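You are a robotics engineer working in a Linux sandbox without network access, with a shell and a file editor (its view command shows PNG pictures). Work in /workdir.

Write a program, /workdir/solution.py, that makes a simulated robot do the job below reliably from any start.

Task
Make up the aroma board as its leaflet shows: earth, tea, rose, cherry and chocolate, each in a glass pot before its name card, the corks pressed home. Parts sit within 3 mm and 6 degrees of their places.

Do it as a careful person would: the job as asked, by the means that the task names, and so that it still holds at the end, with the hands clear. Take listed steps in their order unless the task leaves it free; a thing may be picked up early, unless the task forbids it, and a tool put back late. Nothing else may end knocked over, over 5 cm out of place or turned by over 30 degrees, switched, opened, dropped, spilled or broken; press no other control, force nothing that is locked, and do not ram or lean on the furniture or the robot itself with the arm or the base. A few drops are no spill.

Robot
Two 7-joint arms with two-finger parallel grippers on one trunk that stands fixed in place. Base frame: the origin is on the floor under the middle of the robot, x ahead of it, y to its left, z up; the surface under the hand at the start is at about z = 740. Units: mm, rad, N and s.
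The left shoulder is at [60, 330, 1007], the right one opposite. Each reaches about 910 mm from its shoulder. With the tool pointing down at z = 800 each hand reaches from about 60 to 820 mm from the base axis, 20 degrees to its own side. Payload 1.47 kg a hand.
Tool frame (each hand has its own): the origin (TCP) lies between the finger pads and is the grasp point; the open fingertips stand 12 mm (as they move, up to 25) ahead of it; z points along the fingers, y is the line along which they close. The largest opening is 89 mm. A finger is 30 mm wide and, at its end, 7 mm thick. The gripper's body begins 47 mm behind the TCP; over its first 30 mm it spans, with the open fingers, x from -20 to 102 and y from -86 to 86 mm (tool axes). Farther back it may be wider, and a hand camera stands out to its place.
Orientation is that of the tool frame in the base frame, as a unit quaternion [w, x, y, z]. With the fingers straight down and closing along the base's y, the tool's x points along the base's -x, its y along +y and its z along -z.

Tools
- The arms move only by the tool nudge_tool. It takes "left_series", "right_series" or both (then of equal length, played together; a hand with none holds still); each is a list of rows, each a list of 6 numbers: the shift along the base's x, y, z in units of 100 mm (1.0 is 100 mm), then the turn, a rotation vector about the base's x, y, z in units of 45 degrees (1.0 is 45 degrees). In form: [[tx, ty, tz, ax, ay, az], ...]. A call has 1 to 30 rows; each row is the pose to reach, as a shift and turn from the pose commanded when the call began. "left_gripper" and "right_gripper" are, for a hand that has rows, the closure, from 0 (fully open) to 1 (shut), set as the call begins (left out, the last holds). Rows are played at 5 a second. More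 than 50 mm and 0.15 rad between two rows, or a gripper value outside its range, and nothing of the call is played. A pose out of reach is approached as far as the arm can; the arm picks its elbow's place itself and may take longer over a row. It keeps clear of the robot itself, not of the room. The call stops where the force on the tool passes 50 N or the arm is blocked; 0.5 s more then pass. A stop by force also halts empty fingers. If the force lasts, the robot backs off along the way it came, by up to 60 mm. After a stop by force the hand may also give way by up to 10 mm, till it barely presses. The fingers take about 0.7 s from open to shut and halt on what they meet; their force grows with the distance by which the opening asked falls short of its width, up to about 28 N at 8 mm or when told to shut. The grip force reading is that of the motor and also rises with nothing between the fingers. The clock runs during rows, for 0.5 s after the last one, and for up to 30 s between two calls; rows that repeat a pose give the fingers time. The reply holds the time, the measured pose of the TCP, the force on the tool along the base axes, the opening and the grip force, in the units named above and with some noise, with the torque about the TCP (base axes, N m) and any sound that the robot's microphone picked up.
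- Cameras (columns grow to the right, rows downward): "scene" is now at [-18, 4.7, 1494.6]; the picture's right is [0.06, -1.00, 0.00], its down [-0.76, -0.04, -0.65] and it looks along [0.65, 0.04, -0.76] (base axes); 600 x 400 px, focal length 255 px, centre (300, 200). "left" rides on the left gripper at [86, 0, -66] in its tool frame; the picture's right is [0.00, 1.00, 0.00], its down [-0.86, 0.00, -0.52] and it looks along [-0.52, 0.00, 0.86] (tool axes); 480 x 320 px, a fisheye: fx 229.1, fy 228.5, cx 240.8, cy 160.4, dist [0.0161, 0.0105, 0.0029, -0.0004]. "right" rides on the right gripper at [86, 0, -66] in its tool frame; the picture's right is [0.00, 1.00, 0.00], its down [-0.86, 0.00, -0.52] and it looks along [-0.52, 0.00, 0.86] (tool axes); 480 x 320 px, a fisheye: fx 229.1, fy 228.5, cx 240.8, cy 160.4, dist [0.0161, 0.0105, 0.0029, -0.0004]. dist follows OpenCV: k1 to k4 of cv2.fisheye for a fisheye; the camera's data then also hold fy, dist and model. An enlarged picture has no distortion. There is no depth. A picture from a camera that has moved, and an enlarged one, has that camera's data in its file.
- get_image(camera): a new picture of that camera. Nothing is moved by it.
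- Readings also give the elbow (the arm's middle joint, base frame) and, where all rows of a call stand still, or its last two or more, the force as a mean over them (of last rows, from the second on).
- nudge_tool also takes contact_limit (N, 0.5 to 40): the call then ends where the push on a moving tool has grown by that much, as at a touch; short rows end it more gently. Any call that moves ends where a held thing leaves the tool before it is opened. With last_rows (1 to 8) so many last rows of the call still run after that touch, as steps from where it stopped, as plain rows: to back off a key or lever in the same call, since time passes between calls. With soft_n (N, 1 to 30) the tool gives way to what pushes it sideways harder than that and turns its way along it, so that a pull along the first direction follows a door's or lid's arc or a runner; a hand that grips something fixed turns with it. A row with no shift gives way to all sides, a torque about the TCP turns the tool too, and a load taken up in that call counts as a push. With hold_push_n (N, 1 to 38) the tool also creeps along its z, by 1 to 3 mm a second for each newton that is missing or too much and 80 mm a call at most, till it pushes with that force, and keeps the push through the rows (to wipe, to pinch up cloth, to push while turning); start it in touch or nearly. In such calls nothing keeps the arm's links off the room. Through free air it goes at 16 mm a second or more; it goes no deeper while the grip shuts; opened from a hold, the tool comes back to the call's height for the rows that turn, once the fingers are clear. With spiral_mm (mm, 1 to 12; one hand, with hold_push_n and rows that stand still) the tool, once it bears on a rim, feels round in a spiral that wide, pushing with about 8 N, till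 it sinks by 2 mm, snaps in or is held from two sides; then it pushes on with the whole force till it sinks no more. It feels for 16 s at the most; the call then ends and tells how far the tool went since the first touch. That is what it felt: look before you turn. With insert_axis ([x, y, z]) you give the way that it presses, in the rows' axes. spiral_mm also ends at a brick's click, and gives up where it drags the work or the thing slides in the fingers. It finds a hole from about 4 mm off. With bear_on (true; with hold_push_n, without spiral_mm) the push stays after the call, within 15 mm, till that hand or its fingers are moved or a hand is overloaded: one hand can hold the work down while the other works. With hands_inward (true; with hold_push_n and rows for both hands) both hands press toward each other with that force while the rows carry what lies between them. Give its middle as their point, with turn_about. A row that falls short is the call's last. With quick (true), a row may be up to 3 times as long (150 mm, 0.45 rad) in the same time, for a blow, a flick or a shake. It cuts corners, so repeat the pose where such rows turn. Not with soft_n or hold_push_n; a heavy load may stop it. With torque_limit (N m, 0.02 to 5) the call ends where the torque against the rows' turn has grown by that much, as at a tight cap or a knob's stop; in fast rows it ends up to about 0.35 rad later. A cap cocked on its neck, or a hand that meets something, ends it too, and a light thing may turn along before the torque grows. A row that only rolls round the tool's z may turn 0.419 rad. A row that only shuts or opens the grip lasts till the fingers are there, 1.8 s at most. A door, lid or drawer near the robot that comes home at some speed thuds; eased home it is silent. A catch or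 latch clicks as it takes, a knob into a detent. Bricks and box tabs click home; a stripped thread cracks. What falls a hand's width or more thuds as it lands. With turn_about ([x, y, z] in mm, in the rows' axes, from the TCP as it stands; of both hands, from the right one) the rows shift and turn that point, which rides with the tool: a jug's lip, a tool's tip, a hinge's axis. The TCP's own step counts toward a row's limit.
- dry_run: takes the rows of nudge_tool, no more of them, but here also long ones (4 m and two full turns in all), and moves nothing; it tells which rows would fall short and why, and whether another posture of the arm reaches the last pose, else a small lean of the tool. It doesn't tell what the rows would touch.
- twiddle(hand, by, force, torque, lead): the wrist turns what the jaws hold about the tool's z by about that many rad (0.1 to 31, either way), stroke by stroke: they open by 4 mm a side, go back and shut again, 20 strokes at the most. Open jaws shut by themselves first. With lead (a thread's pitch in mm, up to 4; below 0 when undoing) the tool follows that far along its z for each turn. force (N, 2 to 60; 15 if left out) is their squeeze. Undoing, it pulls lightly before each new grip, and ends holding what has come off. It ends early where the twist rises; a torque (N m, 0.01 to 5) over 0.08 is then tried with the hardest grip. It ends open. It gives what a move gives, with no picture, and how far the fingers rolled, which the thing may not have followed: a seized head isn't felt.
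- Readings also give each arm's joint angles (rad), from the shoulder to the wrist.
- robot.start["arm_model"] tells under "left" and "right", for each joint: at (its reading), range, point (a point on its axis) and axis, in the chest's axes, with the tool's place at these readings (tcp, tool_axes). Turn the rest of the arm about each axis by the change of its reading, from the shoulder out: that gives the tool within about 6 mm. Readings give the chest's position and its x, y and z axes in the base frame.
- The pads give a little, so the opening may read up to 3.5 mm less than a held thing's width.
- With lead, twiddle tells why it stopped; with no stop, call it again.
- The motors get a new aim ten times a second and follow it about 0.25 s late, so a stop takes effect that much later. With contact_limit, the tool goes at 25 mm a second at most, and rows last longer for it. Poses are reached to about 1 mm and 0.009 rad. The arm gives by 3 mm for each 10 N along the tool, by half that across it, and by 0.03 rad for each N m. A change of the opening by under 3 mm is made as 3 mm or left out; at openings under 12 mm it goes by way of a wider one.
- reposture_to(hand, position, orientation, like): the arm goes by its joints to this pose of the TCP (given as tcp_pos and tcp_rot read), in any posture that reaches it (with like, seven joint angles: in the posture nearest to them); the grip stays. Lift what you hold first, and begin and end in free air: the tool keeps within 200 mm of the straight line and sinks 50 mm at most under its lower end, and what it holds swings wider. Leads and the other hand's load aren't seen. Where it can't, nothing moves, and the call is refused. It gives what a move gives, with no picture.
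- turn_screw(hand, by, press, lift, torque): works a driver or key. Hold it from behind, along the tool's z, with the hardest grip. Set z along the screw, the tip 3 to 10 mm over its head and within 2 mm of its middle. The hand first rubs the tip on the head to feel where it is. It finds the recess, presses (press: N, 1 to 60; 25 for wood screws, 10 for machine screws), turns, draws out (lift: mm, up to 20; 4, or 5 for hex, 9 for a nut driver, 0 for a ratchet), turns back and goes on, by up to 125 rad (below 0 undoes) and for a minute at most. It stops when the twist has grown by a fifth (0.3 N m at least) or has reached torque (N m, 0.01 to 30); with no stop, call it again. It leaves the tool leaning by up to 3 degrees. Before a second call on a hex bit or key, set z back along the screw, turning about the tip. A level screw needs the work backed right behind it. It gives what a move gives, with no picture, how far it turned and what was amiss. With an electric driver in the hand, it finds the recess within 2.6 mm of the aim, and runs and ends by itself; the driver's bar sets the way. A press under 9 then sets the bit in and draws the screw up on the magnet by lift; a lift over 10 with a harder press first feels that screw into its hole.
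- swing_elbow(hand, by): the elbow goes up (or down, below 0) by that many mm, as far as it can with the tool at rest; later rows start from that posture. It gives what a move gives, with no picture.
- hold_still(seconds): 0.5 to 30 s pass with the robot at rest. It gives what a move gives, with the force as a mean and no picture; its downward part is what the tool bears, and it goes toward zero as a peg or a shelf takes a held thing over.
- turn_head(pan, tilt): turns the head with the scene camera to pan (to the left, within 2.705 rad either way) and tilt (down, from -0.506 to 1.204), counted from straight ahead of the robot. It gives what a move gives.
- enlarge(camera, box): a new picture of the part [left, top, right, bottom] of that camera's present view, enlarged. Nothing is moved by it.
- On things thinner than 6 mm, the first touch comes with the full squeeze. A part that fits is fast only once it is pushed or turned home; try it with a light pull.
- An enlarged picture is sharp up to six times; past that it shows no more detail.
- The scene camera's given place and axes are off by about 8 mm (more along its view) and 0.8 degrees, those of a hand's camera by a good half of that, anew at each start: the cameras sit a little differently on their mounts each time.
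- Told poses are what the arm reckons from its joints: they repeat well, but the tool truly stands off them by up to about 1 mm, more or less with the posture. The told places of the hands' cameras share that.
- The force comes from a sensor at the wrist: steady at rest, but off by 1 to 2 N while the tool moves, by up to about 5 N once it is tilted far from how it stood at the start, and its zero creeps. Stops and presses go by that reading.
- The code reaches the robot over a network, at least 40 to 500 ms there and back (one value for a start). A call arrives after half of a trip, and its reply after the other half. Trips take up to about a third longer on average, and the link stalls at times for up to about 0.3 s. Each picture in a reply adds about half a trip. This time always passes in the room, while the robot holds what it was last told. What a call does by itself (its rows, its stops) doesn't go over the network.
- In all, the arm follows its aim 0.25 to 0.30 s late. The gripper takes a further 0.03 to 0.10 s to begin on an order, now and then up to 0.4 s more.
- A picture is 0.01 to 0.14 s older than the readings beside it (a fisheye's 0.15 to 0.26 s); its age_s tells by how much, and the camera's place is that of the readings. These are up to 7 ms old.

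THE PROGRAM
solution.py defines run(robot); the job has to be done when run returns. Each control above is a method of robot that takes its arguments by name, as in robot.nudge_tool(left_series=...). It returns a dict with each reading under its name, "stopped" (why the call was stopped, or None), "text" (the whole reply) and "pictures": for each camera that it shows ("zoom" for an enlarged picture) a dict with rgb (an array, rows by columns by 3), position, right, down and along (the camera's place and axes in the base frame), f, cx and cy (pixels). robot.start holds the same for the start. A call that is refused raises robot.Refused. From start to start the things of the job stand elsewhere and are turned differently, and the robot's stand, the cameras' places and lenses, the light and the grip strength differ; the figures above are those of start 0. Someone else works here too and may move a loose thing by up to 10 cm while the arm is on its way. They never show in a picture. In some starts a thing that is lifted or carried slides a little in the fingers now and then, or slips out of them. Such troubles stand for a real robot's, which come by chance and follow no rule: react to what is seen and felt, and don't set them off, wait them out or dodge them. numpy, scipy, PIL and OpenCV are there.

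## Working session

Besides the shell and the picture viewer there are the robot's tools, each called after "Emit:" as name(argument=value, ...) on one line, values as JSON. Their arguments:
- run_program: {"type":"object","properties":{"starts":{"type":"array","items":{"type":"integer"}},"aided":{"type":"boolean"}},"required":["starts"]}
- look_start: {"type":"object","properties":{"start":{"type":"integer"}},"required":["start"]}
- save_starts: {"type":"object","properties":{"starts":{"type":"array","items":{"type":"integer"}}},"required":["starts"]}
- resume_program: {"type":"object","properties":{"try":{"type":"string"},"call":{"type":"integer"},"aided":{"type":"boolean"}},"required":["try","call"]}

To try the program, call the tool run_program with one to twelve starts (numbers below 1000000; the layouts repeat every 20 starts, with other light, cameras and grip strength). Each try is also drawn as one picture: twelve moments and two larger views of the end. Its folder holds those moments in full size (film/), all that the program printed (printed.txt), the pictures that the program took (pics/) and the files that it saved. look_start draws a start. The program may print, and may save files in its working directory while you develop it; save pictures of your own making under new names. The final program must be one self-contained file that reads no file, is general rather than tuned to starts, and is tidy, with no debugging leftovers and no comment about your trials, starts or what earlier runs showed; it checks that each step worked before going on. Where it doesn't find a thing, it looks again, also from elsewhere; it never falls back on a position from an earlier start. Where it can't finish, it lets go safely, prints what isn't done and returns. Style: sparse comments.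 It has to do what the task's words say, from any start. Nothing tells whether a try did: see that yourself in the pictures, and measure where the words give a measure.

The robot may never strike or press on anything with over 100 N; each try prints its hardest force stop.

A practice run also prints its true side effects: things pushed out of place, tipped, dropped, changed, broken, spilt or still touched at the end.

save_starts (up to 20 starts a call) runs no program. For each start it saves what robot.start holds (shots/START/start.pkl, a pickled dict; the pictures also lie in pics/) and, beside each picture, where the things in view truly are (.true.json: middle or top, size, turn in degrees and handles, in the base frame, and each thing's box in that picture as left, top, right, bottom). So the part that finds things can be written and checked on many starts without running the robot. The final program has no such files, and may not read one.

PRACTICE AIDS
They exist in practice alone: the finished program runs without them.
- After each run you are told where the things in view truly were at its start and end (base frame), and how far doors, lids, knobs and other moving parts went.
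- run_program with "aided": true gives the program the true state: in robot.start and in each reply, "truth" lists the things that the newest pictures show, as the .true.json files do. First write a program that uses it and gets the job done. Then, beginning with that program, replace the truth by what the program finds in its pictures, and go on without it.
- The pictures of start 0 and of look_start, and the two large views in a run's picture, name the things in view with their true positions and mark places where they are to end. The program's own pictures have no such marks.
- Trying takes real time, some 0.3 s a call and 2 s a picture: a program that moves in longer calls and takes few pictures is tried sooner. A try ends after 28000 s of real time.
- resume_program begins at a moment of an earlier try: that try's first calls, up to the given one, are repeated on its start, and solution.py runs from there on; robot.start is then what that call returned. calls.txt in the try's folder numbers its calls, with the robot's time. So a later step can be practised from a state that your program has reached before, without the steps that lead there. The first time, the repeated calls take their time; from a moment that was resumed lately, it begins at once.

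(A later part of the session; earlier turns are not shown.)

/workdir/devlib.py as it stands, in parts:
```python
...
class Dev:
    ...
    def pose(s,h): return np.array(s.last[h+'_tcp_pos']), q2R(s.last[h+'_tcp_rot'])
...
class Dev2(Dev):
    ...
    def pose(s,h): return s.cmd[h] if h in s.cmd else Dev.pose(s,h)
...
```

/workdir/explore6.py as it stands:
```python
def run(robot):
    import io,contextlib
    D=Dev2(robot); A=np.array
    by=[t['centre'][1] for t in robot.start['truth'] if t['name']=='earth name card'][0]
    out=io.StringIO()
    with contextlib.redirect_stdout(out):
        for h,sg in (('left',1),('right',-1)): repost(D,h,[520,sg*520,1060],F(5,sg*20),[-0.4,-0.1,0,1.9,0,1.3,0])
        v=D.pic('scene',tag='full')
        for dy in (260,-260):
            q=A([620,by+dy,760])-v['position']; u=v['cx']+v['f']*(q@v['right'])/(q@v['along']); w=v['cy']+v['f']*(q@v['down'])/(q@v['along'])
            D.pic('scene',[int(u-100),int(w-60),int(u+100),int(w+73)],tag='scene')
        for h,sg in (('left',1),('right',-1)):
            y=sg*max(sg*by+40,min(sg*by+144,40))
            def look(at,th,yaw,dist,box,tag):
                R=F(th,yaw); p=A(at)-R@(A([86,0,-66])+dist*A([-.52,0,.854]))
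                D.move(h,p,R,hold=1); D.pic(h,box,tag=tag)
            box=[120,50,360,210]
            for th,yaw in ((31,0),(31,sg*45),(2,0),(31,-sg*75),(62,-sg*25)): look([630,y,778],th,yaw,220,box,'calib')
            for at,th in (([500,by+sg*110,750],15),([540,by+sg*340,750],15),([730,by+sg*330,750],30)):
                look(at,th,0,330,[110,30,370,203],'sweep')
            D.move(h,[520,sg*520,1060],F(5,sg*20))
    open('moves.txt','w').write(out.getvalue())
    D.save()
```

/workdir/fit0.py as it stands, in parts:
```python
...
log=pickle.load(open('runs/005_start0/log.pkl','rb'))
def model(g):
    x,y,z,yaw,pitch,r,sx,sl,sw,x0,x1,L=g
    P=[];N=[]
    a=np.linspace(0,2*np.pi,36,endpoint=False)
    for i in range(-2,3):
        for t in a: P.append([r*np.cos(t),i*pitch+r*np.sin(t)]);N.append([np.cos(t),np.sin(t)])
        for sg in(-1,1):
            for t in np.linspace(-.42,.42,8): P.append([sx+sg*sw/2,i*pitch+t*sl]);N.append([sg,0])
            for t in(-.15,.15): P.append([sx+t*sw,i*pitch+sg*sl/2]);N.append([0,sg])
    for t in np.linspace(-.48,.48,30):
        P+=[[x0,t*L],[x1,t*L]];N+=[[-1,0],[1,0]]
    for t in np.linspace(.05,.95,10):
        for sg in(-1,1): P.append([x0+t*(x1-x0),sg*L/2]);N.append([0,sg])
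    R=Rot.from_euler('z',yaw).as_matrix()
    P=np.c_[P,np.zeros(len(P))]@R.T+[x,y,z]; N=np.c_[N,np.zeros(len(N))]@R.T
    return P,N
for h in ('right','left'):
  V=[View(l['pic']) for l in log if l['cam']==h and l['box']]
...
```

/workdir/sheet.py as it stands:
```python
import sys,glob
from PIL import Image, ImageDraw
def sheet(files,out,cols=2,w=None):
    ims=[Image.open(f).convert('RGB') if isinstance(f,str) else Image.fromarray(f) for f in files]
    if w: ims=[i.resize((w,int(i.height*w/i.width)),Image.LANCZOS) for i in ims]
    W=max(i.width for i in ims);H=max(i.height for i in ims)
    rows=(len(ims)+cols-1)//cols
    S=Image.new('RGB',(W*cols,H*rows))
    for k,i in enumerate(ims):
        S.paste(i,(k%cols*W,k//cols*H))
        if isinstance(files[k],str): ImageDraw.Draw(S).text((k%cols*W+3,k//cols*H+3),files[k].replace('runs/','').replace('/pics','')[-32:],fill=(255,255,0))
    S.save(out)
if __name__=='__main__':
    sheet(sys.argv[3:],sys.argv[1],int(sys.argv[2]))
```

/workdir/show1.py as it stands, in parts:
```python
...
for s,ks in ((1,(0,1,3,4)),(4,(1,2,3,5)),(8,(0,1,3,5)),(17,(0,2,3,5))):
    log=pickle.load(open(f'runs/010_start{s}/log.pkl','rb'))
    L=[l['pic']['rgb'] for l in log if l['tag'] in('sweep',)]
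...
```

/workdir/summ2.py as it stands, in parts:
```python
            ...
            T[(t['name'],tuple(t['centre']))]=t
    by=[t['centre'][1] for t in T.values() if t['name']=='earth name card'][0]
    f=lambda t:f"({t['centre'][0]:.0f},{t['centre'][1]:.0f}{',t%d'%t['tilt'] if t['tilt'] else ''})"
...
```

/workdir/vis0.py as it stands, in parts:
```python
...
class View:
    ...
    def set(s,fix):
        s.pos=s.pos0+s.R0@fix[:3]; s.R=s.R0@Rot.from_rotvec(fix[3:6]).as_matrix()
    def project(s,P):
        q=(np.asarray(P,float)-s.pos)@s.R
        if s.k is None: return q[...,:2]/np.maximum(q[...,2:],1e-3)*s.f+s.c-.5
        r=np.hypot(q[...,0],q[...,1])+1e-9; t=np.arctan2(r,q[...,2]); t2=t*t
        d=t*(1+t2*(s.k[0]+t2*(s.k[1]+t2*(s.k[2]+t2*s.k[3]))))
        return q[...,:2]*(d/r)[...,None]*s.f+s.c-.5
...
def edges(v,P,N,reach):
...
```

View /workdir/v/a.png

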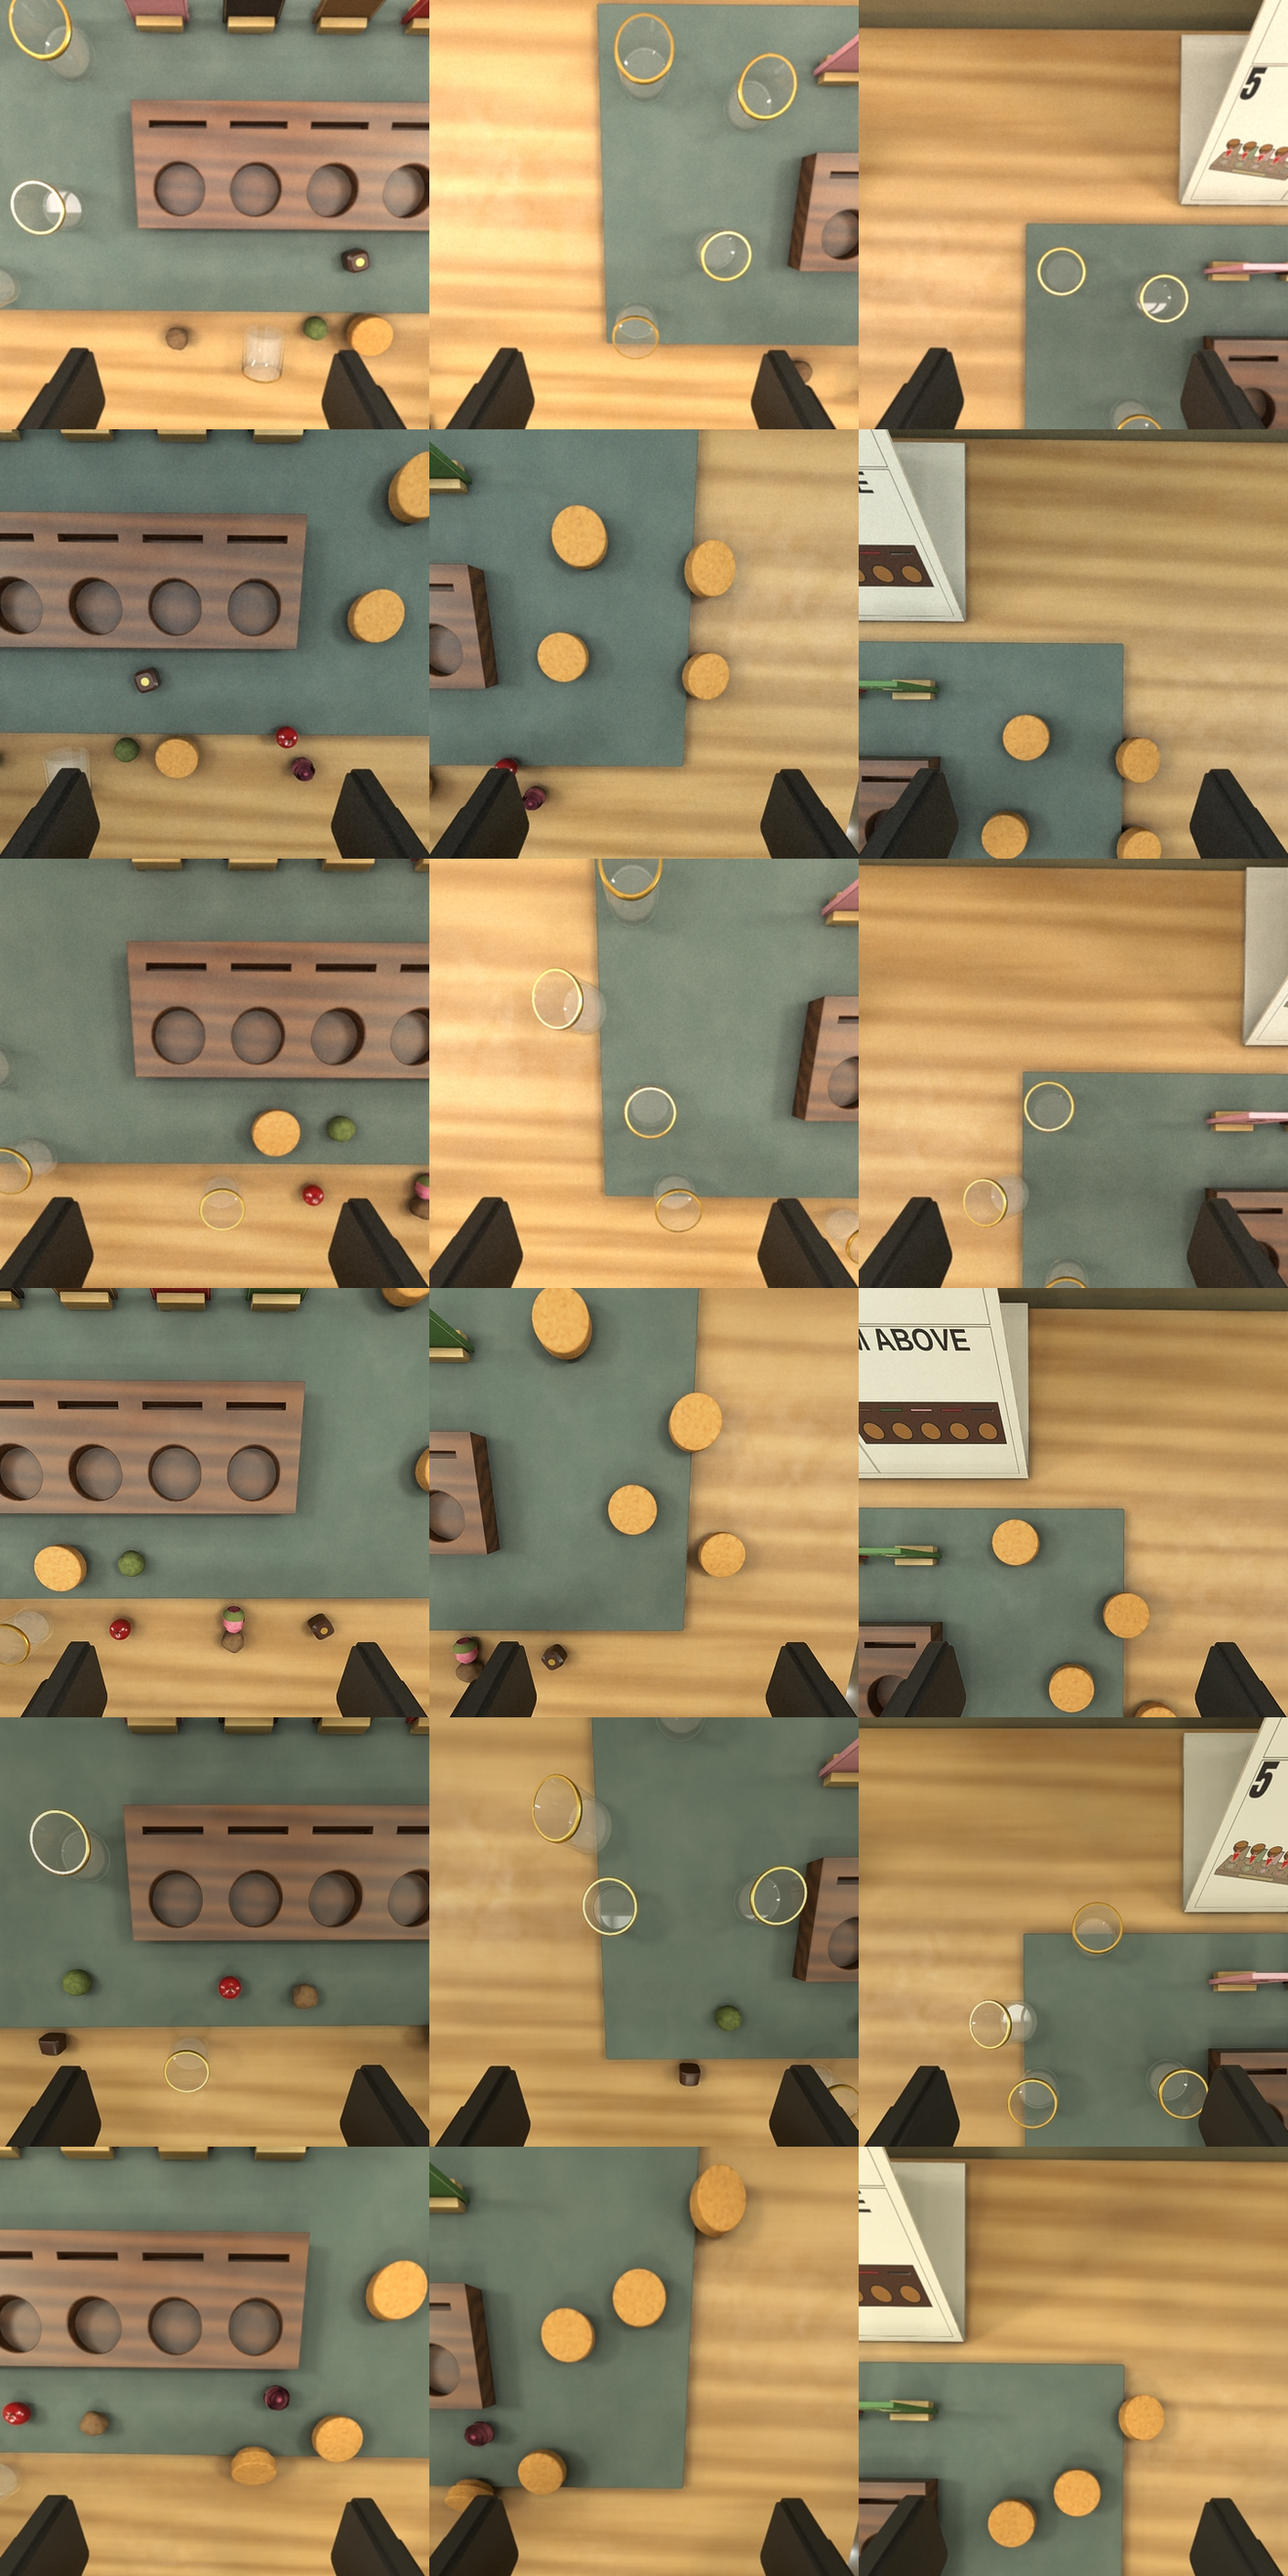

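```bash
cd /workdir && python - <<'E'
import pickle,numpy as np
from sheet import sheet
log=pickle.load(open('runs/007_start0/log.pkl','rb'))
for i,l in enumerate(log):
    h=l['cam']; print(i,h,l['box'],l['tag'],l['state'].get(h+'_tcp_pos'),l['state'].get(h+'_gripper_width'),l['pic']['rgb'].shape,round(l['pic']['f']))
st=pickle.load(open('shots/0/start.pkl','rb'))
print(st['arm_model']['left']['range'])
E
cat explore4.py | head -60
```

```text
0 left [140, 60, 340, 260]  [756.0, 50.3, 880.5] 62.1 (480, 480, 3) 481
1 left [140, 60, 340, 260]  [755.9, 50.7, 828.5] 50.1 (480, 480, 3) 481
2 left [140, 60, 340, 260]  [756.1, 50.7, 876.0] 50.1 (480, 480, 3) 481
3 left [140, 60, 340, 260]  [665.7, 195.2, 861.4] 50.1 (480, 480, 3) 481
4 left [190, 130, 290, 230]  [665.7, 195.2, 861.4] 50.1 (480, 480, 3) 1051
5 left [140, 60, 340, 260]  [665.3, 194.0, 840.6] 50.1 (480, 480, 3) 481
6 left [140, 60, 340, 260]  [665.1, 195.0, 890.2] 57.9 (480, 480, 3) 481
7 left [140, 60, 340, 260]  [596.2, 336.7, 879.6] 69.9 (480, 480, 3) 481
8 left [140, 60, 340, 260]  [596.1, 336.7, 864.9] 45.6 (480, 480, 3) 481
9 left [140, 60, 340, 260]  [610.8, 194.2, 837.8] 45.6 (480, 480, 3) 481
10 left [140, 60, 340, 260]  [611.3, 195.0, 817.3] 45.6 (480, 480, 3) 481
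11 left [140, 60, 340, 260]  [611.3, 194.6, 867.3] 56.1 (480, 480, 3) 481
12 left [140, 60, 340, 260]  [510.5, 14.2, 880.7] 44.7 (480, 480, 3) 481
13 left [140, 60, 340, 260]  [509.6, 14.3, 879.4] 25.5 (480, 480, 3) 481
14 left [140, 60, 340, 260]  [611.0, 193.2, 841.8] 25.5 (480, 480, 3) 481
15 left [140, 60, 340, 260]  [611.3, 193.2, 842.1] 34.5 (480, 480, 3) 481
16 left [140, 60, 340, 260]  [611.2, 193.5, 891.8] 34.5 (480, 480, 3) 481
17 right [140, 60, 340, 260]  [542.1, -364.5, 860.1] 69.9 (480, 480, 3) 481
18 right [140, 60, 340, 260]  [541.6, -364.3, 896.1] 46.8 (480, 480, 3) 481
19 right [140, 60, 340, 260]  [605.3, 191.4, 858.0] 46.8 (480, 480, 3) 481
20 right [140, 60, 340, 260]  [606.1, 191.4, 842.9] 46.8 (480, 480, 3) 481
21 right [140, 60, 340, 260]  [605.3, 190.7, 891.6] 59.7 (480, 480, 3) 481
22 right [140, 60, 340, 260]  [499.6, 193.9, 849.0] 59.7 (480, 480, 3) 481
[[-3.05433, 3.05433], [-2.02458, 2.05949], [-3.05433, 3.05433], [-0.05236, 3.15905], [-3.05433, 3.05433], [-1.65806, 3.10669], [-3.05433, 3.05433]]
def run(robot):
    D=Dev2(robot); A=np.array
    print(type(robot.start['truth']), str(robot.start['truth'])[:200])
    repost(D,'right',[520,-330,1000],F(10),[0,0.3,0,1.8,0,1.2,0])
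    repost(D,'left',[620,200,950],F(30),[0.2,0.4,0.2,1.8,-.5,0.6,0.7])
    h='left'
    D.move(h,[756,50,880],F(30),grip=62); D.truth(h,'earth name')
    D.move(h,[756,50,828],step=20)
    D.rel(h,[0,0,0],grip=48,hold=4); D.rel(h,[0,0,0],grip=44,hold=4); D.truth(h,'earth name')
    D.move(h,[756,50,875],step=20); D.truth(h,'earth name')
    D.move(h,[665.7,194,875]); D.move(h,[665.7,194,861],hold=1); D.truth(h,'earth name'); D.pic(h,[190,130,290,230])
    D.move(h,[665.7,194,820],step=3,contact_limit=3); print(D.last['text']); D.truth(h,'earth name')
    D.rel(h,[0,0,0],grip=58,hold=4); D.rel(h,[0,0,50]); D.truth(h,'earth name')
    D.move(h,[596,336,880],F(15),grip=70); D.truth(h,'pot',A([596,336]))
    D.move(h,[596,336,805],step=20); D.rel(h,[0,0,0],grip=43,hold=4)
    D.rel(h,[0,0,60]); D.truth(h,'pot',A([596,336]))
    D.move(h,[611,194,865]); D.move(h,[611,194,838],hold=1); D.truth(h,'pot',A([611,194]))
    D.move(h,[611,194,800],step=3,contact_limit=3); D.truth(h,'pot',A([611,194]))
    D.rel(h,[0,0,0],grip=56,hold=4); D.rel(h,[0,0,50]); D.truth(h,'pot',A([611,194]))
    D.move(h,[510,14,880],F(10),grip=45); D.truth(h,'earth clod')
    D.move(h,[510,14,780],step=20)
    for w in (30,26,23,20): D.rel(h,[0,0,0],grip=w,hold=4)
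    D.rel(h,[0,0,100]); D.truth(h,'earth clod')
    D.move(h,[611,194,880]); D.move(h,[611,194,850]); D.move(h,[611,194,825],step=3,contact_limit=3); D.rel(h,[0,0,1]); D.truth(h,'earth clod')
    D.rel(h,[0,0,0],grip=34,hold=4); D.truth(h,'earth clod'); D.rel(h,[0,0,50]); D.truth(h,'earth clod')
    D.move(h,[520,400,1000],F(10))
    h='right'
    D.move(h,[542,-364,860],F(10),grip=70); D.truth(h,'cork')
    D.move(h,[542,-364,776],step=20); D.rel(h,[0,0,0],grip=40,hold=4); D.rel(h,[0,0,120]); D.truth(h,'cork')
    D.move(h,[542,-364,900],F(40,30))
    D.move(h,[542,-364,860],F(10)); D.move(h,[542,-364,777]); D.rel(h,[0,0,0],grip=70,hold=4); D.rel(h,[0,0,80])
    D.move(h,[542,-364,860],F(30),grip=70); D.move(h,[542-6,-364,776],step=20); D.rel(h,[0,0,0],grip=0,hold=4); D.rel(h,[0,0,120])
    D.move(h,[605,194,896],F(30,30)); D.move(h,[611-5.2,194-3,858],hold=1); D.truth(h,'cork')
    for lim in (3,8,8,8,8): D.rel(h,[0,0,-20],step=1,contact_limit=lim)
    D.truth(h,'cork'); D.rel(h,[0,0,0],grip=60,hold=4); D.rel(h,[0,0,50]); D.truth(h,'cork')
    D.move(h,[500,194,850],F(70,20));D.pic(h,[140,60,340,260])
    D.move(h,[500,100,950],F(40,20))
    D.save()
```

```bash
cd /workdir && python - <<'E'
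import pickle,numpy as np
from sheet import sheet
log=pickle.load(open('runs/007_start0/log.pkl','rb'))
sheet([log[i]['pic']['rgb'] for i in (0,2,3,7,9,13,14,17,19)],'v/a.png',3,w=440)
E
```

```text
(no output)
```

View /workdir/v/a.png

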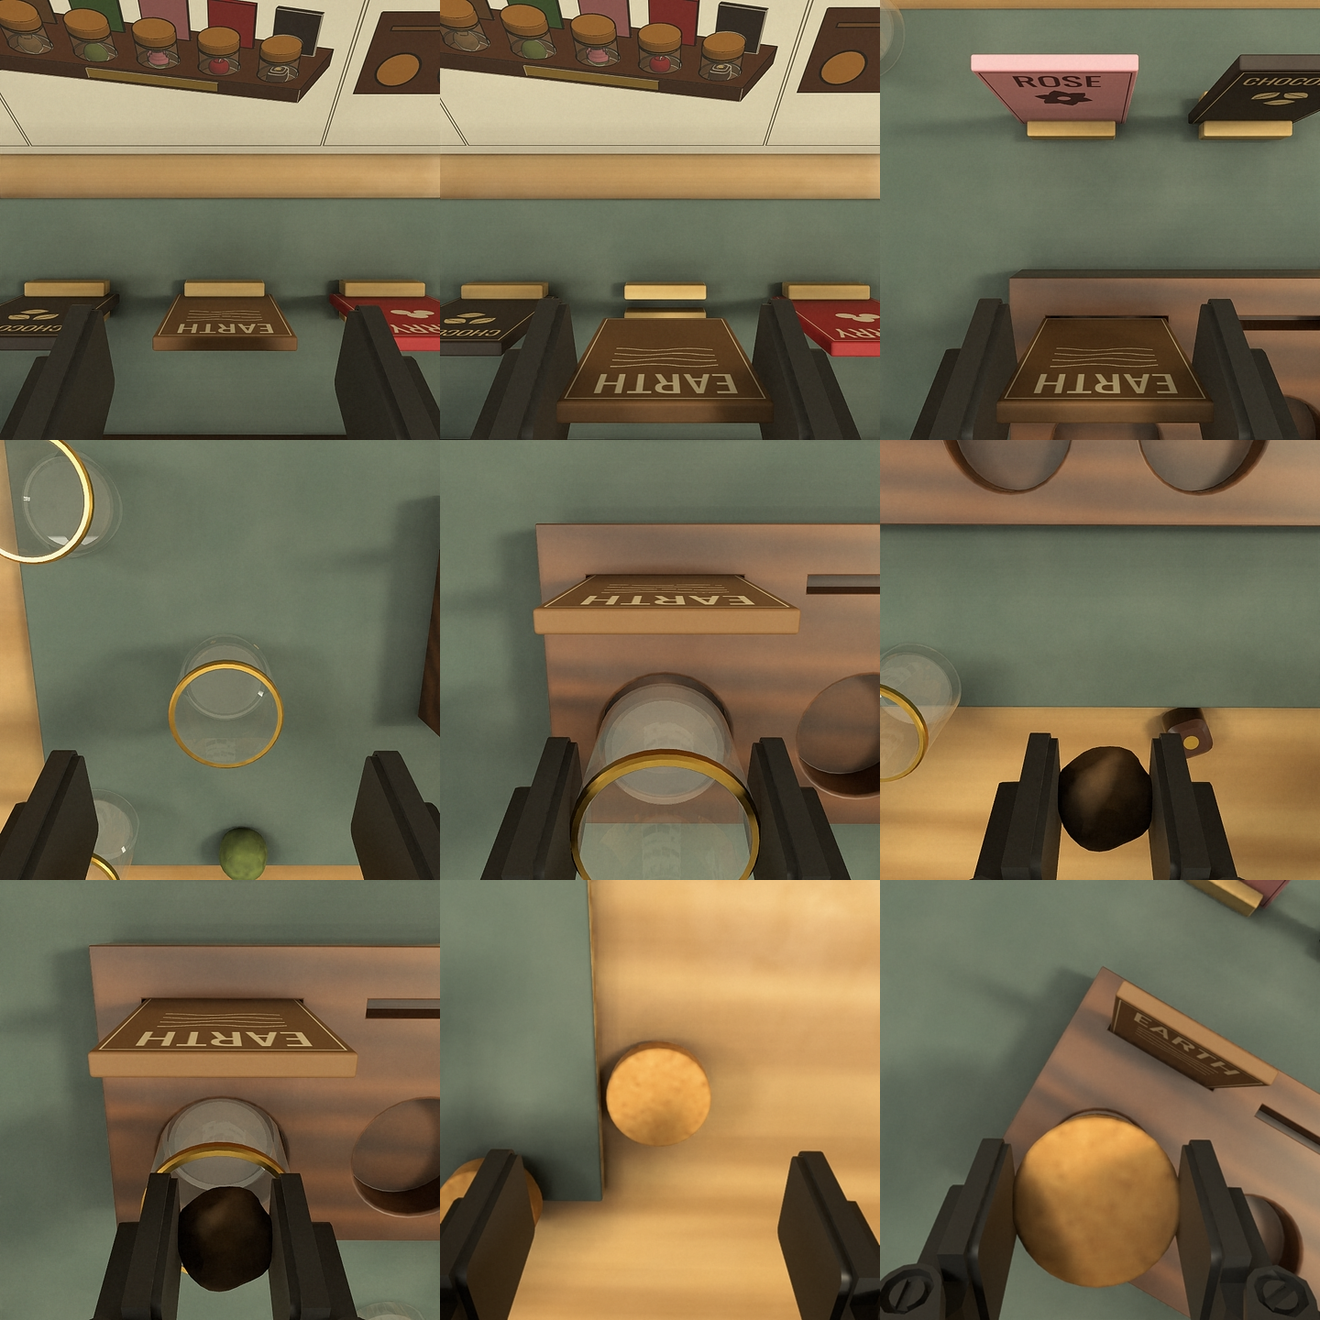

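```bash
cd /workdir && cat > fit1.py <<'E'
import pickle
from vis0 import *
src=open('fit0.py').read(); exec(src[src.index('def model'):src.index("for h in (")])
np.set_printoptions(precision=2,suppress=True,linewidth=200)
G=[]
for s in (1,2,3,4,5,7,8,9,16,17):
  log=pickle.load(open(f'runs/010_start{s}/log.pkl','rb'))
  by=[t['centre'][1] for t in log[0]['truth'] if t['name']=='earth name card'][0]
  for h in ('right','left'):
    V=[View(l['pic']) for l in log if l['cam']==h and l['tag']=='calib']
    g=np.array([611,by,778,0,72,24.4,54.7,51.5,6.4,-36,74,370.]); x=np.r_[g,np.zeros(6)]
    for reach in (14,10,8,5,3,3):
        obs=[]
        for v in V:
            v.set(x[12:]); P,N=model(x[:12]); obs.append(edges(v,P,N,reach))
        def res(x):
            P,N=model(x[:12]); r=[]
            for v,(u,n,ok) in zip(V,obs):
                v.set(x[12:]); r.append(((v.project(P[ok])-u[ok])*n[ok]).sum(1))
            return np.concatenate(r+[x[12:15]/30,x[15:18]/.1,(x[4:12]-g[4:])*(20 if reach>5 else 0.1)])
        S=least_squares(res,x,loss='cauchy',f_scale=max(.5,reach/5),x_scale=np.r_[1,1,1,.01,np.ones(11),.01,.01,.01]); x=S.x
    y=x.copy(); y[1]-=by; y[3]*=57.3; y[15:]*=57.3; G.append(y)
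    print(s,h[0],y,round(np.median(np.abs(S.fun)),2))
print(np.median(G,0))
E
time python fit1.py
```

```text
1 r [610.25  -0.18 777.52   0.32  71.99  24.38  54.98  51.16   6.1  -35.74  73.72 369.4   -4.54  -1.4    6.68  -0.13   0.04   0.21] 0.33
1 l [609.22   0.51 777.59   0.2   72.23  24.53  58.23  51.41  -0.   -35.84  73.87 371.43   4.93   1.04  -1.14  -0.07  -0.24   0.02] 0.3
2 r [612.38  -1.11 777.56  -0.01  67.98  23.1   51.77  48.46   5.69 -34.01  69.51 350.2    1.49   2.26  15.44  -0.38   0.52  -0.85] 0.38
2 l [ 589.98  -43.74  775.42    1.36  152.25   52.02  122.84  108.95    0.    -76.22  156.09  775.73    1.58   -0.21 -260.26   -0.45    0.12   -1.58] 0.49
3 r [614.36  -6.57 777.83   0.17  59.44  20.11  47.85  42.05   0.   -29.51  60.9  306.22  -2.43  -1.87  36.98  -0.41   0.6   -0.17] 0.45
3 l [610.57   0.01 777.23   0.27  71.48  24.26  57.63  50.8    0.   -35.5   73.17 366.52   1.93  -1.93   5.2   -0.7   -0.2   -0.14] 0.33
4 r [607.06  12.39 777.45  -0.03  80.8   27.39  61.75  57.59   6.91 -40.02  82.86 415.67   2.37   0.91 -19.76  -0.27  -0.11  -0.46] 0.33
4 l [615.68  10.27 776.91   0.41  55.32  18.77  42.26  39.44   4.77 -27.45  56.63 284.44  -2.41   1.76  55.43  -0.16   0.45  -0.2 ] 0.37
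5 r [609.68   1.23 776.77   0.25  72.37  24.49  58.3   51.5    0.   -35.97  74.19 372.61  -0.43  -4.49   4.09  -0.37   0.34  -0.29] 0.37
5 l [610.1   -0.65 776.35  -0.28  72.63  24.7   55.52  51.88   6.37 -35.97  74.35 373.02   3.58   0.44   7.42   0.01  -0.43   0.26] 0.33
7 r [611.57   0.74 778.26  -0.13  72.51  24.58  55.38  51.78   6.22 -36.02  74.26 372.59  -7.02  -0.86   2.33  -0.49  -0.21  -0.02] 0.31
7 l [608.42  -2.92 777.27  -0.44  74.67  25.33  60.22  53.23  -0.   -37.16  76.47 383.14  -0.93  -5.61 -12.53   0.06   0.19   0.67] 0.29
8 r [609.97   3.68 776.96  -0.4   73.94  25.15  59.66  52.86   0.   -36.61  75.55 379.94  -4.51  -0.81  -5.77  -0.16   0.77   0.19] 0.27
8 l [608.22  -1.78 777.86  -0.04  73.76  25.09  56.23  52.59   6.28 -36.61  75.42 378.64   0.45   4.06  -2.07  -0.54   0.44  -0.44] 0.31
9 r [ 582.33   52.34  776.07    0.12  169.1    57.51  136.24  120.67    0.    -84.04  172.73  869.88   -7.27   -1.9  -319.72   -0.24    0.01   -0.08] 0.29
9 l [610.77  -2.23 777.4    0.59  72.67  24.69  58.44  51.86   0.   -36.05  74.23 373.19   0.99   1.24  -1.35  -0.09  -0.02  -0.4 ] 0.37
16 r [609.49   0.24 777.79   0.12  71.56  24.32  57.91  50.97   0.   -35.41  73.39 367.09  -4.4   -0.26  -0.67  -0.08  -0.14  -0.11] 0.43
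16 l [609.47   0.7  778.06  -0.72  72.71  24.66  55.42  52.07   6.25 -36.31  74.42 373.14  -1.32   1.64  -3.64   0.1    0.19   0.59] 0.37
17 r [609.64   1.73 777.62  -0.28  72.42  24.62  55.22  51.63   6.25 -35.81  73.99 371.39  -1.01   2.84   0.12  -0.74   0.43  -0.09] 0.34
17 l [610.95   0.2  777.09  -0.23  72.04  24.45  57.96  51.27  -0.   -35.89  73.68 370.78   0.72   0.21  -6.89   0.33  -0.05  -0.37] 0.31
[609.83   0.22 777.42   0.06  72.46  24.6   57.77  51.7    0.   -35.97  74.21 372.6   -0.68   0.    -0.91  -0.2    0.08  -0.13]
real	0m24.194s
user	0m47.483s
sys	0m0.195s
```

```bash
mkdir -p /workdir/src && cd /workdir && cat > src/a_base.py <<'E'
"""Makes up the aroma board: cards, pots, aromas, corks. Units: mm, N, degrees."""
from dataclasses import dataclass, field, replace

import cv2
import numpy as np
from scipy.ndimage import maximum_filter
from scipy.optimize import linear_sum_assignment
from scipy.spatial.transform import Rotation

NAMES = ('earth', 'tea', 'rose', 'cherry', 'chocolate')  # left to right, as on the leaflet
X, Y, Z = np.eye(3)

# The kit. The board's frame lies on its top, in the middle of the middle recess.
TABLE_Z, MAT_THICKNESS, BOARD_THICKNESS = 740., 10., 28.
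PITCH, RECESS_RADIUS, SEAT_DEPTH = 72., 24.4, 16.
SLOT_X, SLOT_LENGTH, SLOT_WIDTH = 55., 51.4, 6.2
BOARD_FRONT, BOARD_BACK, BOARD_END = -35.8, 73.8, 185.
HALF = {'card': np.array([2.5, 25., 40.]), 'pot': np.array([23., 23., 26.]),
        'cork': np.array([23.5, 23.5, 12.]), 'aroma': np.array([12.3, 12.3, 11.5])}
BORDER_INSET, RIM_RADIUS, RIM_Z, CAP_THICKNESS, PLUG_LENGTH = 2., 22.1, 25., 14., 10.


def unit(v):
    return v / (np.linalg.norm(v, axis=-1, keepdims=True) + 1e-12)


def length(v):
    return np.linalg.norm(v, axis=-1)


def spin(rotvec):
    return Rotation.from_rotvec(rotvec).as_matrix()


def turn(axis, degrees):
    return spin(np.radians(degrees) * np.asarray(axis, float))


def rotvec(R):
    return Rotation.from_matrix(R).as_rotvec()


def angle(a, b):
    return np.degrees(np.arccos(np.clip(unit(a) @ unit(b), -1, 1)))


def swing(a, b):
    """The smallest rotation that takes direction a to direction b."""
    return turn(unit(np.cross(a, b)), angle(a, b))


def corners(low, high):
    return np.array([[x, y, z] for x in (low[0], high[0]) for y in (low[1], high[1])
                     for z in (low[2], high[2])], float)


@dataclass
class Pose:
    p: np.ndarray
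    R: np.ndarray

    def __matmul__(self, other):
        return Pose(self.p + self.R @ other.p, self.R @ other.R)

    def inverse(self):
        return Pose(-self.R.T @ self.p, self.R.T)

    def shifted(self, by):
        return Pose(self.p + by, self.R)

    def out(self, points):
        return points @ self.R.T + self.p

    def into(self, points):
        return (points - self.p) @ self.R


@dataclass(eq=False)
class Thing:
    kind: str
    pose: Pose
    name: str = ''
    scale: float = 1.
    support: float = 0.
    colour: np.ndarray = field(default=None, repr=False)

    @property
    def p(self):
        return self.pose.p

    @property
    def axis(self):
        return self.pose.R[:, 2]

    @property
    def half(self):
        return HALF[self.kind] * self.scale

    def hull(self):
        if self.kind == 'card':
            return self.pose.out(corners(-self.half, self.half))
        r, _, h = self.half
        return self.pose.out(np.vstack([circle(r, z, 12)[0] for z in (-h, h)]))


def circle(radius, z, count):
    a = np.arange(count) * 2 * np.pi / count
    out = np.c_[np.cos(a), np.sin(a), 0 * a]
    return radius * out + z * Z, np.cross(Z, out)


def segment(a, b, count):
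    a, b = np.array(a, float), np.array(b, float)
    t = (np.arange(count)[:, None] + 1) / (count + 1)
    return a + t * (b - a), np.tile(unit(b - a), (count, 1))
E
cat > src/b_vision.py <<'E'


# ---------------------------------------------------------------- pictures

class View:
    """An enlarged picture. mount corrects the told camera: shift, turn and focal length."""

    def __init__(self, picture, mount):
        u, _, vt = np.linalg.svd(np.array([picture['right'], picture['down'], picture['along']], float).T)
        self.told = Pose(np.array(picture['position'], float), u @ vt)
        self.told_f = picture['f']
        self.centre = np.array([picture['cx'], picture['cy']]) - .5
        self.rgb = cv2.GaussianBlur(picture['rgb'].astype(np.float32), (0, 0), .8)
        self.image = np.log(self.rgb + 25)
        self.blind = np.zeros(self.rgb.shape[:2], np.uint8)
        gx, gy = (cv2.Sobel(self.image, -1, *d, ksize=1) / 2 for d in ((1, 0), (0, 1)))
        self.tensor = np.dstack([(gx * gx - gy * gy).sum(2), (2 * gx * gy).sum(2), (gx * gx + gy * gy).sum(2)])
        self.noise = max(float(np.sqrt(np.median(self.tensor[..., 2]))), .004)
        self.correct(mount)

    def correct(self, mount):
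        self.pose = self.told @ Pose(mount[:3], spin(mount[3:6]))
        self.eye, self.f = self.pose.p, self.told_f * (1 + mount[6])

    def project(self, points):
        q = self.pose.into(points)
        return q[..., :2] / np.maximum(q[..., 2:], 1) * self.f + self.centre

    def sample(self, image, points, outside=0):
        return lookup(image, self.project(points), outside)

    def sees(self, points):
        return lookup(self.blind, self.project(points), 1, cv2.INTER_NEAREST) == 0

    def hide(self, points):
        pixels = np.clip(self.project(points), -5000, 5000).round().astype(np.int32)
        cv2.fillConvexPoly(self.blind, cv2.convexHull(pixels), 1)

    def pixel(self, point):
        """The width of a pixel at that point."""
        return np.mean(self.pose.into(point)[..., 2]) / self.f

    def directions(self, slack):
        """Per pixel, the doubled angle of the edges within slack pixels, as a vector of length 0 to 1."""
        t = cv2.GaussianBlur(self.tensor * (1 - self.blind[..., None]), (0, 0), max(slack, .8))
        return t[..., :2] / (t[..., 2:] + 3 * self.noise ** 2)

    def match(self, directions, centres, points, tangents):
        """How well the edges follow an outline, for each of many places of it."""
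        q = (self.pose.into(centres)[:, None] + (points @ self.pose.R)[None]).astype(np.float32)
        t = (tangents @ self.pose.R).astype(np.float32)
        uv = q[..., :2] / np.maximum(q[..., 2:], 1)
        dx, dy = t[:, 0] - uv[..., 0] * t[:, 2], t[:, 1] - uv[..., 1] * t[:, 2]
        d = lookup(directions, uv * self.f + self.centre)
        return ((d[..., 0] * (dy * dy - dx * dx) - d[..., 1] * 2 * dx * dy) / (dx * dx + dy * dy + 1e-6)).mean(1)

    def measure(self, points, tangents, half, reach):
        """Finds the edge, or the band of that half width, next to each point of an outline."""
        normals = unit(np.cross(points - self.eye, tangents))
        step = self.pixel(points) / 2
        half = np.where(half > 0, np.maximum(half / step, 2.4), 0)[:, None]
        n = int(max(reach / step, 3))
        m = n + int(half.max()) + 3
        across = points[:, None] + normals[:, None] * (np.arange(-m, m + 1) * step)[None, :, None]
        profile = sum(self.sample(self.image, across + tangents[:, None] * k * step) for k in (-4, -2, 0, 2, 4)) / 5
        slope = length(profile[:, 2:] - profile[:, :-2]).astype(np.float32)
        s, rows = np.meshgrid(np.arange(-n - 1, n + 2.), np.arange(len(points)))
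        sides = [lookup(slope, np.dstack([s + m - 1 + sign * half, rows])) for sign in (-1, 1)]
        response = np.sqrt(sides[0] * sides[1]) / self.noise
        before, here, after = response[:, :-2], response[:, 1:-1], response[:, 2:]
        peaks = here * (here >= before) * (here >= after)
        best = (np.sqrt(peaks) * np.exp(-(s[:, 1:-1] / n) ** 2)).argmax(1)
        a, b, c = (v[rows[:, 0], best] for v in (before, peaks, after))
        offsets = (best - n + np.clip((a - c) / np.minimum(2 * (a - 2 * b + c), -1e-6), -.5, .5)) * step
        seen = self.sees(across[:, [0, m, -1]]).all(1)
        return normals, offsets, np.clip(b / 1.5 - .8, 0, 1) * seen, seen


def lookup(image, pixels, outside=0, how=cv2.INTER_LINEAR):
    flat = np.asarray(pixels, np.float32).reshape(-1, 2)
    padded = np.resize(flat, (-(-len(flat) // 512), 512, 2))
    values = cv2.remap(image, padded, None, how, borderValue=outside)
    return values.reshape(-1, *image.shape[2:])[:len(flat)].reshape(*np.shape(pixels)[:-1], *image.shape[2:])


# ---------------------------------------------------------------- outlines and their fit

def board_lines(eye):
    for k in range(-2, 3):
        points, tangents = circle(RECESS_RADIUS, 0, 24)
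        yield points + k * PITCH * Y, tangents, []
        a, b = (np.array([SLOT_X, k * PITCH + side * SLOT_LENGTH / 2, 0]) for side in (-1, 1))
        yield *segment(a, b, 8), [SLOT_WIDTH / 2 * X]
        for end in (a, b):
            yield *segment(end - 2.5 * X, end + 2.5 * X, 2), []
    for x in (BOARD_FRONT, BOARD_BACK):
        yield *segment([x, -BOARD_END, 0], [x, BOARD_END, 0], 24), []
    for y in (-BOARD_END, BOARD_END):
        yield *segment([BOARD_FRONT, y, 0], [BOARD_BACK, y, 0], 10), []


def card_lines(eye):
    t, w, h = HALF['card']
    face, i = np.copysign(t, eye[0]), BORDER_INSET
    facing = abs(unit(eye - face * X)[0])
    for side in (-1, 1):
        if facing > .1:
            yield *segment([face, side * (w - i), -h + 12], [face, side * (w - i), h], 14), [.3 * Y]
        if side * eye[2] > h + 20:
            yield *segment([-face, -w, side * h], [-face, w, side * h], 12), []
            yield *segment([face, -w, side * h], [face, w, side * h], 8), []
            for y in (-w, w):
                yield *segment([-t, y, side * h], [t, y, side * h], 3), []
        elif facing > .1:
            yield *segment([face, -w, side * h], [face, w, side * h], 12), []


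def pot_lines(eye):
    points, tangents = circle(RIM_RADIUS, RIM_Z, 48)
    yield points, tangents, [1.1 * np.cross(tangents, Z), Z]


def cork_lines(eye):
    r, _, h = HALF['cork']
    for z, outward in ((h, 1), (h - CAP_THICKNESS, -1)):
        points, tangents = circle(r, z, 48)
        ray = unit(eye - points)
        shown = (outward * ray[:, 2] > 0) | ((ray * np.cross(tangents, Z)).sum(1) > .12)
        yield points[shown], tangents[shown], []


def aroma_lines(eye):
    R = swing(Z, eye)
    points, tangents = circle(HALF['aroma'][0], 0, 32)
    yield points @ R.T, tangents @ R.T, []


LINES = {'board': board_lines, 'card': card_lines, 'pot': pot_lines, 'cork': cork_lines, 'aroma': aroma_lines}


def outline(thing, eye):
    """Points on the thing's edges as seen from eye, their tangents, and the half width of bands."""
    eye, parts = thing.pose.into(eye), []
    for points, tangents, section in LINES[thing.kind](eye):
        normals = unit(np.cross(points - eye, tangents))
        half = sum((abs((normals * s).sum(1)) for s in section), np.zeros(len(points)))
        parts.append((points, tangents, half))
    points, tangents, half = (np.concatenate(p) for p in zip(*parts))
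    return thing.pose.out(points * thing.scale), tangents @ thing.pose.R.T, half


def robust_step(J, r, weight, width, prior_J, prior_r):
    step = np.zeros(J.shape[1])
    for scale in (4, 2, 1, 1):
        w = weight / (1 + ((r - J @ step) / (width * scale)) ** 2) ** 2 / width ** 2 / 4
        step = np.linalg.solve(J.T @ (J * w[:, None]) + prior_J.T @ prior_J, J.T @ (w * r) + prior_J.T @ prior_r)
    return step


def fit(views, thing, play, reach=3., frame=np.eye(3), prior=None, mount=None):
    """Fits the thing to the edges in the views. play: how far it may shift and turn from prior along
    frame's axes. If mount is given, that correction of the views' camera is fitted too, in place."""
    thing, prior = replace(thing), prior or thing.pose
    lumpy = thing.kind == 'aroma'
    spread = np.r_[play[:3], np.radians(play[3:]), .08 if lumpy else 1e-4]
    prior_J = np.eye(7)
    prior_J[:3, :3] = prior_J[3:6, 3:6] = frame.T
    if mount is not None:
        spread = np.r_[spread, 8, 8, 12, .015, .015, .015, .005]
        prior_J = np.block([[prior_J, np.zeros((7, 7))], [np.zeros((7, 7)), np.eye(7)]])
    prior_J = prior_J / spread[:, None]
    for share in (1, .7, .45, .3, .2, .2):
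        rows = []
        for view in views:
            points, tangents, half = outline(thing, view.eye)
            width = max(.5 * view.pixel(points), .8 if lumpy else .15)
            normals, offsets, weight, seen = view.measure(points, tangents, half, max(reach * share, 3 * width))
            arm, ray = points - thing.p, points - view.eye
            J = np.c_[normals, np.cross(arm, normals), (arm * normals).sum(1)]
            if mount is not None:
                R = view.pose.R
                J = np.c_[J, -normals @ R, -np.cross(ray, normals) @ R, ((ray @ R) * (normals @ R))[:, :2].sum(1)]
            rows.append((J, offsets, weight, seen, np.full(len(J), width)))
        J, offsets, weight, seen, width = (np.concatenate(v) for v in zip(*rows))
        off = np.r_[prior.p - thing.p, rotvec(prior.R @ thing.pose.R.T), 1 - thing.scale]
        off = off if mount is None else np.r_[off, -mount]
        step = robust_step(J, offsets, weight, np.maximum(width, reach * share / 5), prior_J, prior_J @ off)
        thing.pose = Pose(thing.p + step[:3], spin(step[3:6]) @ thing.pose.R)
        thing.scale *= 1 + step[6]
        if mount is not None:
            mount += step[7:]
            for view in views:
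                view.correct(mount)
    hits = weight * (abs(offsets - J @ step) < 2 * width)
    thing.support = min(h.sum() / max(s.sum(), min(.5 * len(s), 50)) for h, s in
                        zip(*(np.split(v, np.cumsum([len(r[0]) for r in rows])[:-1]) for v in (hits, seen))))
    return thing
E
cat > tl.py <<'E'
import pickle,json,glob,os,sys,time
for _f in sorted(glob.glob('/workdir/src/*.py')): exec(compile(open(_f).read(),_f,'exec'),globals())
from sheet import sheet
np.set_printoptions(precision=2,suppress=True,linewidth=200)
def draw(v,things,z=2,crop=None,raw=None,col=(0,255,255)):
    im=cv2.resize(np.clip(v.rgb if raw is None else raw,0,255).astype(np.uint8),None,fx=z,fy=z,interpolation=cv2.INTER_CUBIC)
    for t in things:
        P=outline(t,v.eye)[0]
        for p in v.project(P): cv2.circle(im,tuple(int(k) for k in np.clip(((p+.5)*z-.5)*8,-9e4,9e4)),7,col,-1,cv2.LINE_AA,3)
        if crop is None: cv2.putText(im,f'{t.kind[:2]} {t.name[:4]} {t.support:.2f}',tuple(int(k) for k in np.clip(v.project(P).min(0)*z,-999,9999)),0,.4,(255,255,255),1,cv2.LINE_AA)
    if crop is not None:
        u=v.project(outline(things[0],v.eye)[0])*z; c=(u.min(0)+u.max(0))/2; r=(u.max(0)-u.min(0)).max()*crop/2
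        im=cv2.resize(cv2.getRectSubPix(im,(int(2*r),int(2*r)),(float(c[0]),float(c[1]))),(440,440),interpolation=cv2.INTER_AREA)
    return im
def loadlog(s,run='010'): return pickle.load(open(f'/workdir/runs/{run}_start{s}/log.pkl','rb'))
STARTS=(1,2,3,4,5,7,8,9,16,17)
E
cat > t1.py <<'E'
from tl import *
M={}
for s in STARTS:
  log=loadlog(s)
  by=[t['centre'][1] for t in log[0]['truth'] if t['name']=='earth name card'][0]
  for h in ('right','left'):
    m=np.zeros(7)
    V=[View(l['pic'],m) for l in log if l['cam']==h and l['tag']=='calib']+[View(l['pic'],m) for l in log if l['cam']==h and l['tag']=='sweep'][:2]
    t0=time.time()
    b=Thing('board',Pose(np.array([611,by,778.]),np.eye(3)))
    b=fit(V,b,[20,20,10,.01,.01,5],10,mount=m); b=fit(V,b,[20,20,10,.01,.01,5],2,mount=m)
    per=np.array([fit([v],b,[5,5,5,.01,.01,2],2).p-b.p for v in V])
    M[s,h]=(m,b)
    print(s,h[0],b.p-[0,by,0],np.degrees(rotvec(b.pose.R))[2].round(2),m[:3],np.degrees(m[3:6]),round(m[6]*100,2),round(b.support,2),abs(per).max(0),round(V[0].noise,4),round(time.time()-t0,1))
pickle.dump({k:(m,b.p,b.pose.R) for k,(m,b) in M.items()},open('mounts.pkl','wb'))
E
python t1.py
```

```text
1 r [610.42  -0.1  777.6 ] 0.02 [-4.35 -1.27  6.61] [-0.11 -0.01  0.49] -0.21 0.66 [0.64 0.91 0.98] 0.0125 0.5
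1 l [608.98   0.78 777.59] -0.08 [ 4.37  1.23 -0.61] [-0.05 -0.1   0.32] -0.12 0.7 [0.43 0.78 0.83] 0.0146 0.5
2 r [611.17   1.07 777.83] 0.04 [2.42 3.59 2.92] [-0.07  0.33 -0.91] -0.13 0.16 [1.54 1.46 1.97] 0.0183 0.4
2 l [610.07   0.75 777.85] 0.19 [ 1.4   2.93 -7.68] [ 0.08 -0.03 -0.45] -0.19 0.21 [1.44 2.08 0.9 ] 0.0142 0.4
3 r [611.04   0.29 777.94] 0.11 [-1.95 -2.2  -1.8 ] [-0.34  0.38 -0.16] -0.06 0.27 [0.85 0.83 1.18] 0.0166 0.4
3 l [609.58   0.03 777.88] -0.66 [1.6  0.47 3.4 ] [-0.14 -0.1   0.8 ] -0.34 0.16 [0.76 0.97 2.66] 0.013 0.4
4 r [609.14   1.21 777.68] 0.17 [2.42 1.71 6.47] [-0.07 -0.21 -0.67] -0.18 0.12 [1.38 1.33 0.79] 0.012 0.5
4 l [610.77   1.42 777.27] 0.12 [-4.86  4.51  5.71] [0.44 0.91 0.18] -0.34 0.37 [1.06 1.46 1.47] 0.0131 0.4
5 r [609.81   1.   777.14] 0.03 [ 0.84 -2.79  5.25] [ 0.02  0.01 -0.16] -0.12 0.58 [0.61 0.58 0.96] 0.0132 0.5
5 l [610.46  -0.32 776.56] -0.0 [2.42 1.96 9.1 ] [ 0.41 -0.13  0.02] -0.09 0.48 [0.58 0.63 1.54] 0.0167 0.5
7 r [611.42  -0.4  777.79] 0.01 [-7.54 -2.51  3.35] [-0.93 -0.07 -0.13] 0.12 0.74 [0.47 0.77 1.25] 0.0128 0.4
7 l [609.3   -1.51 777.16] -0.17 [-1.5  -4.67 -4.14] [0.23 0.33 0.41] -0.12 0.68 [0.43 0.67 1.54] 0.0172 0.5
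8 r [609.4   -0.32 776.79] 0.04 [-4.62 -1.33 -0.46] [-0.33  0.81 -0.19] 0.07 0.68 [0.56 1.35 1.73] 0.0141 0.5
8 l [608.64  -0.77 777.78] -0.03 [0.53 3.89 3.2 ] [-0.58  0.43 -0.44] -0.2 0.6 [0.46 0.96 0.71] 0.0206 0.5
9 r [610.52   0.17 777.07] -0.59 [ -2.82  -1.88 -10.02] [-0.54 -0.07  0.63] 0.09 0.48 [1.11 1.2  1.7 ] 0.0171 0.5
9 l [609.25  -0.69 777.66] -0.01 [-0.05  2.48  0.41] [0.21 0.26 0.18] -0.24 0.44 [1.04 0.94 1.55] 0.0107 0.5
16 r [609.26   0.44 777.54] 0.13 [-4.27  1.09 -1.95] [ 0.23 -0.18 -0.13] -0.11 0.56 [1.   0.96 1.75] 0.013 0.5
16 l [611.65   1.86 777.22] 0.08 [-1.04 -2.13 -1.6 ] [-0.82  0.11 -0.17] 0.19 0.5 [0.78 2.06 1.31] 0.0118 0.5
17 r [609.56   1.46 777.75] -0.1 [-0.76  3.78  1.01] [-0.52  0.37 -0.26] -0.12 0.56 [0.73 1.27 1.45] 0.022 0.4
17 l [610.93   0.19 777.05] -0.08 [-0.58  0.39 -6.7 ] [ 0.36  0.27 -0.48] -0.17 0.67 [0.82 0.48 1.52] 0.0181 0.5
```

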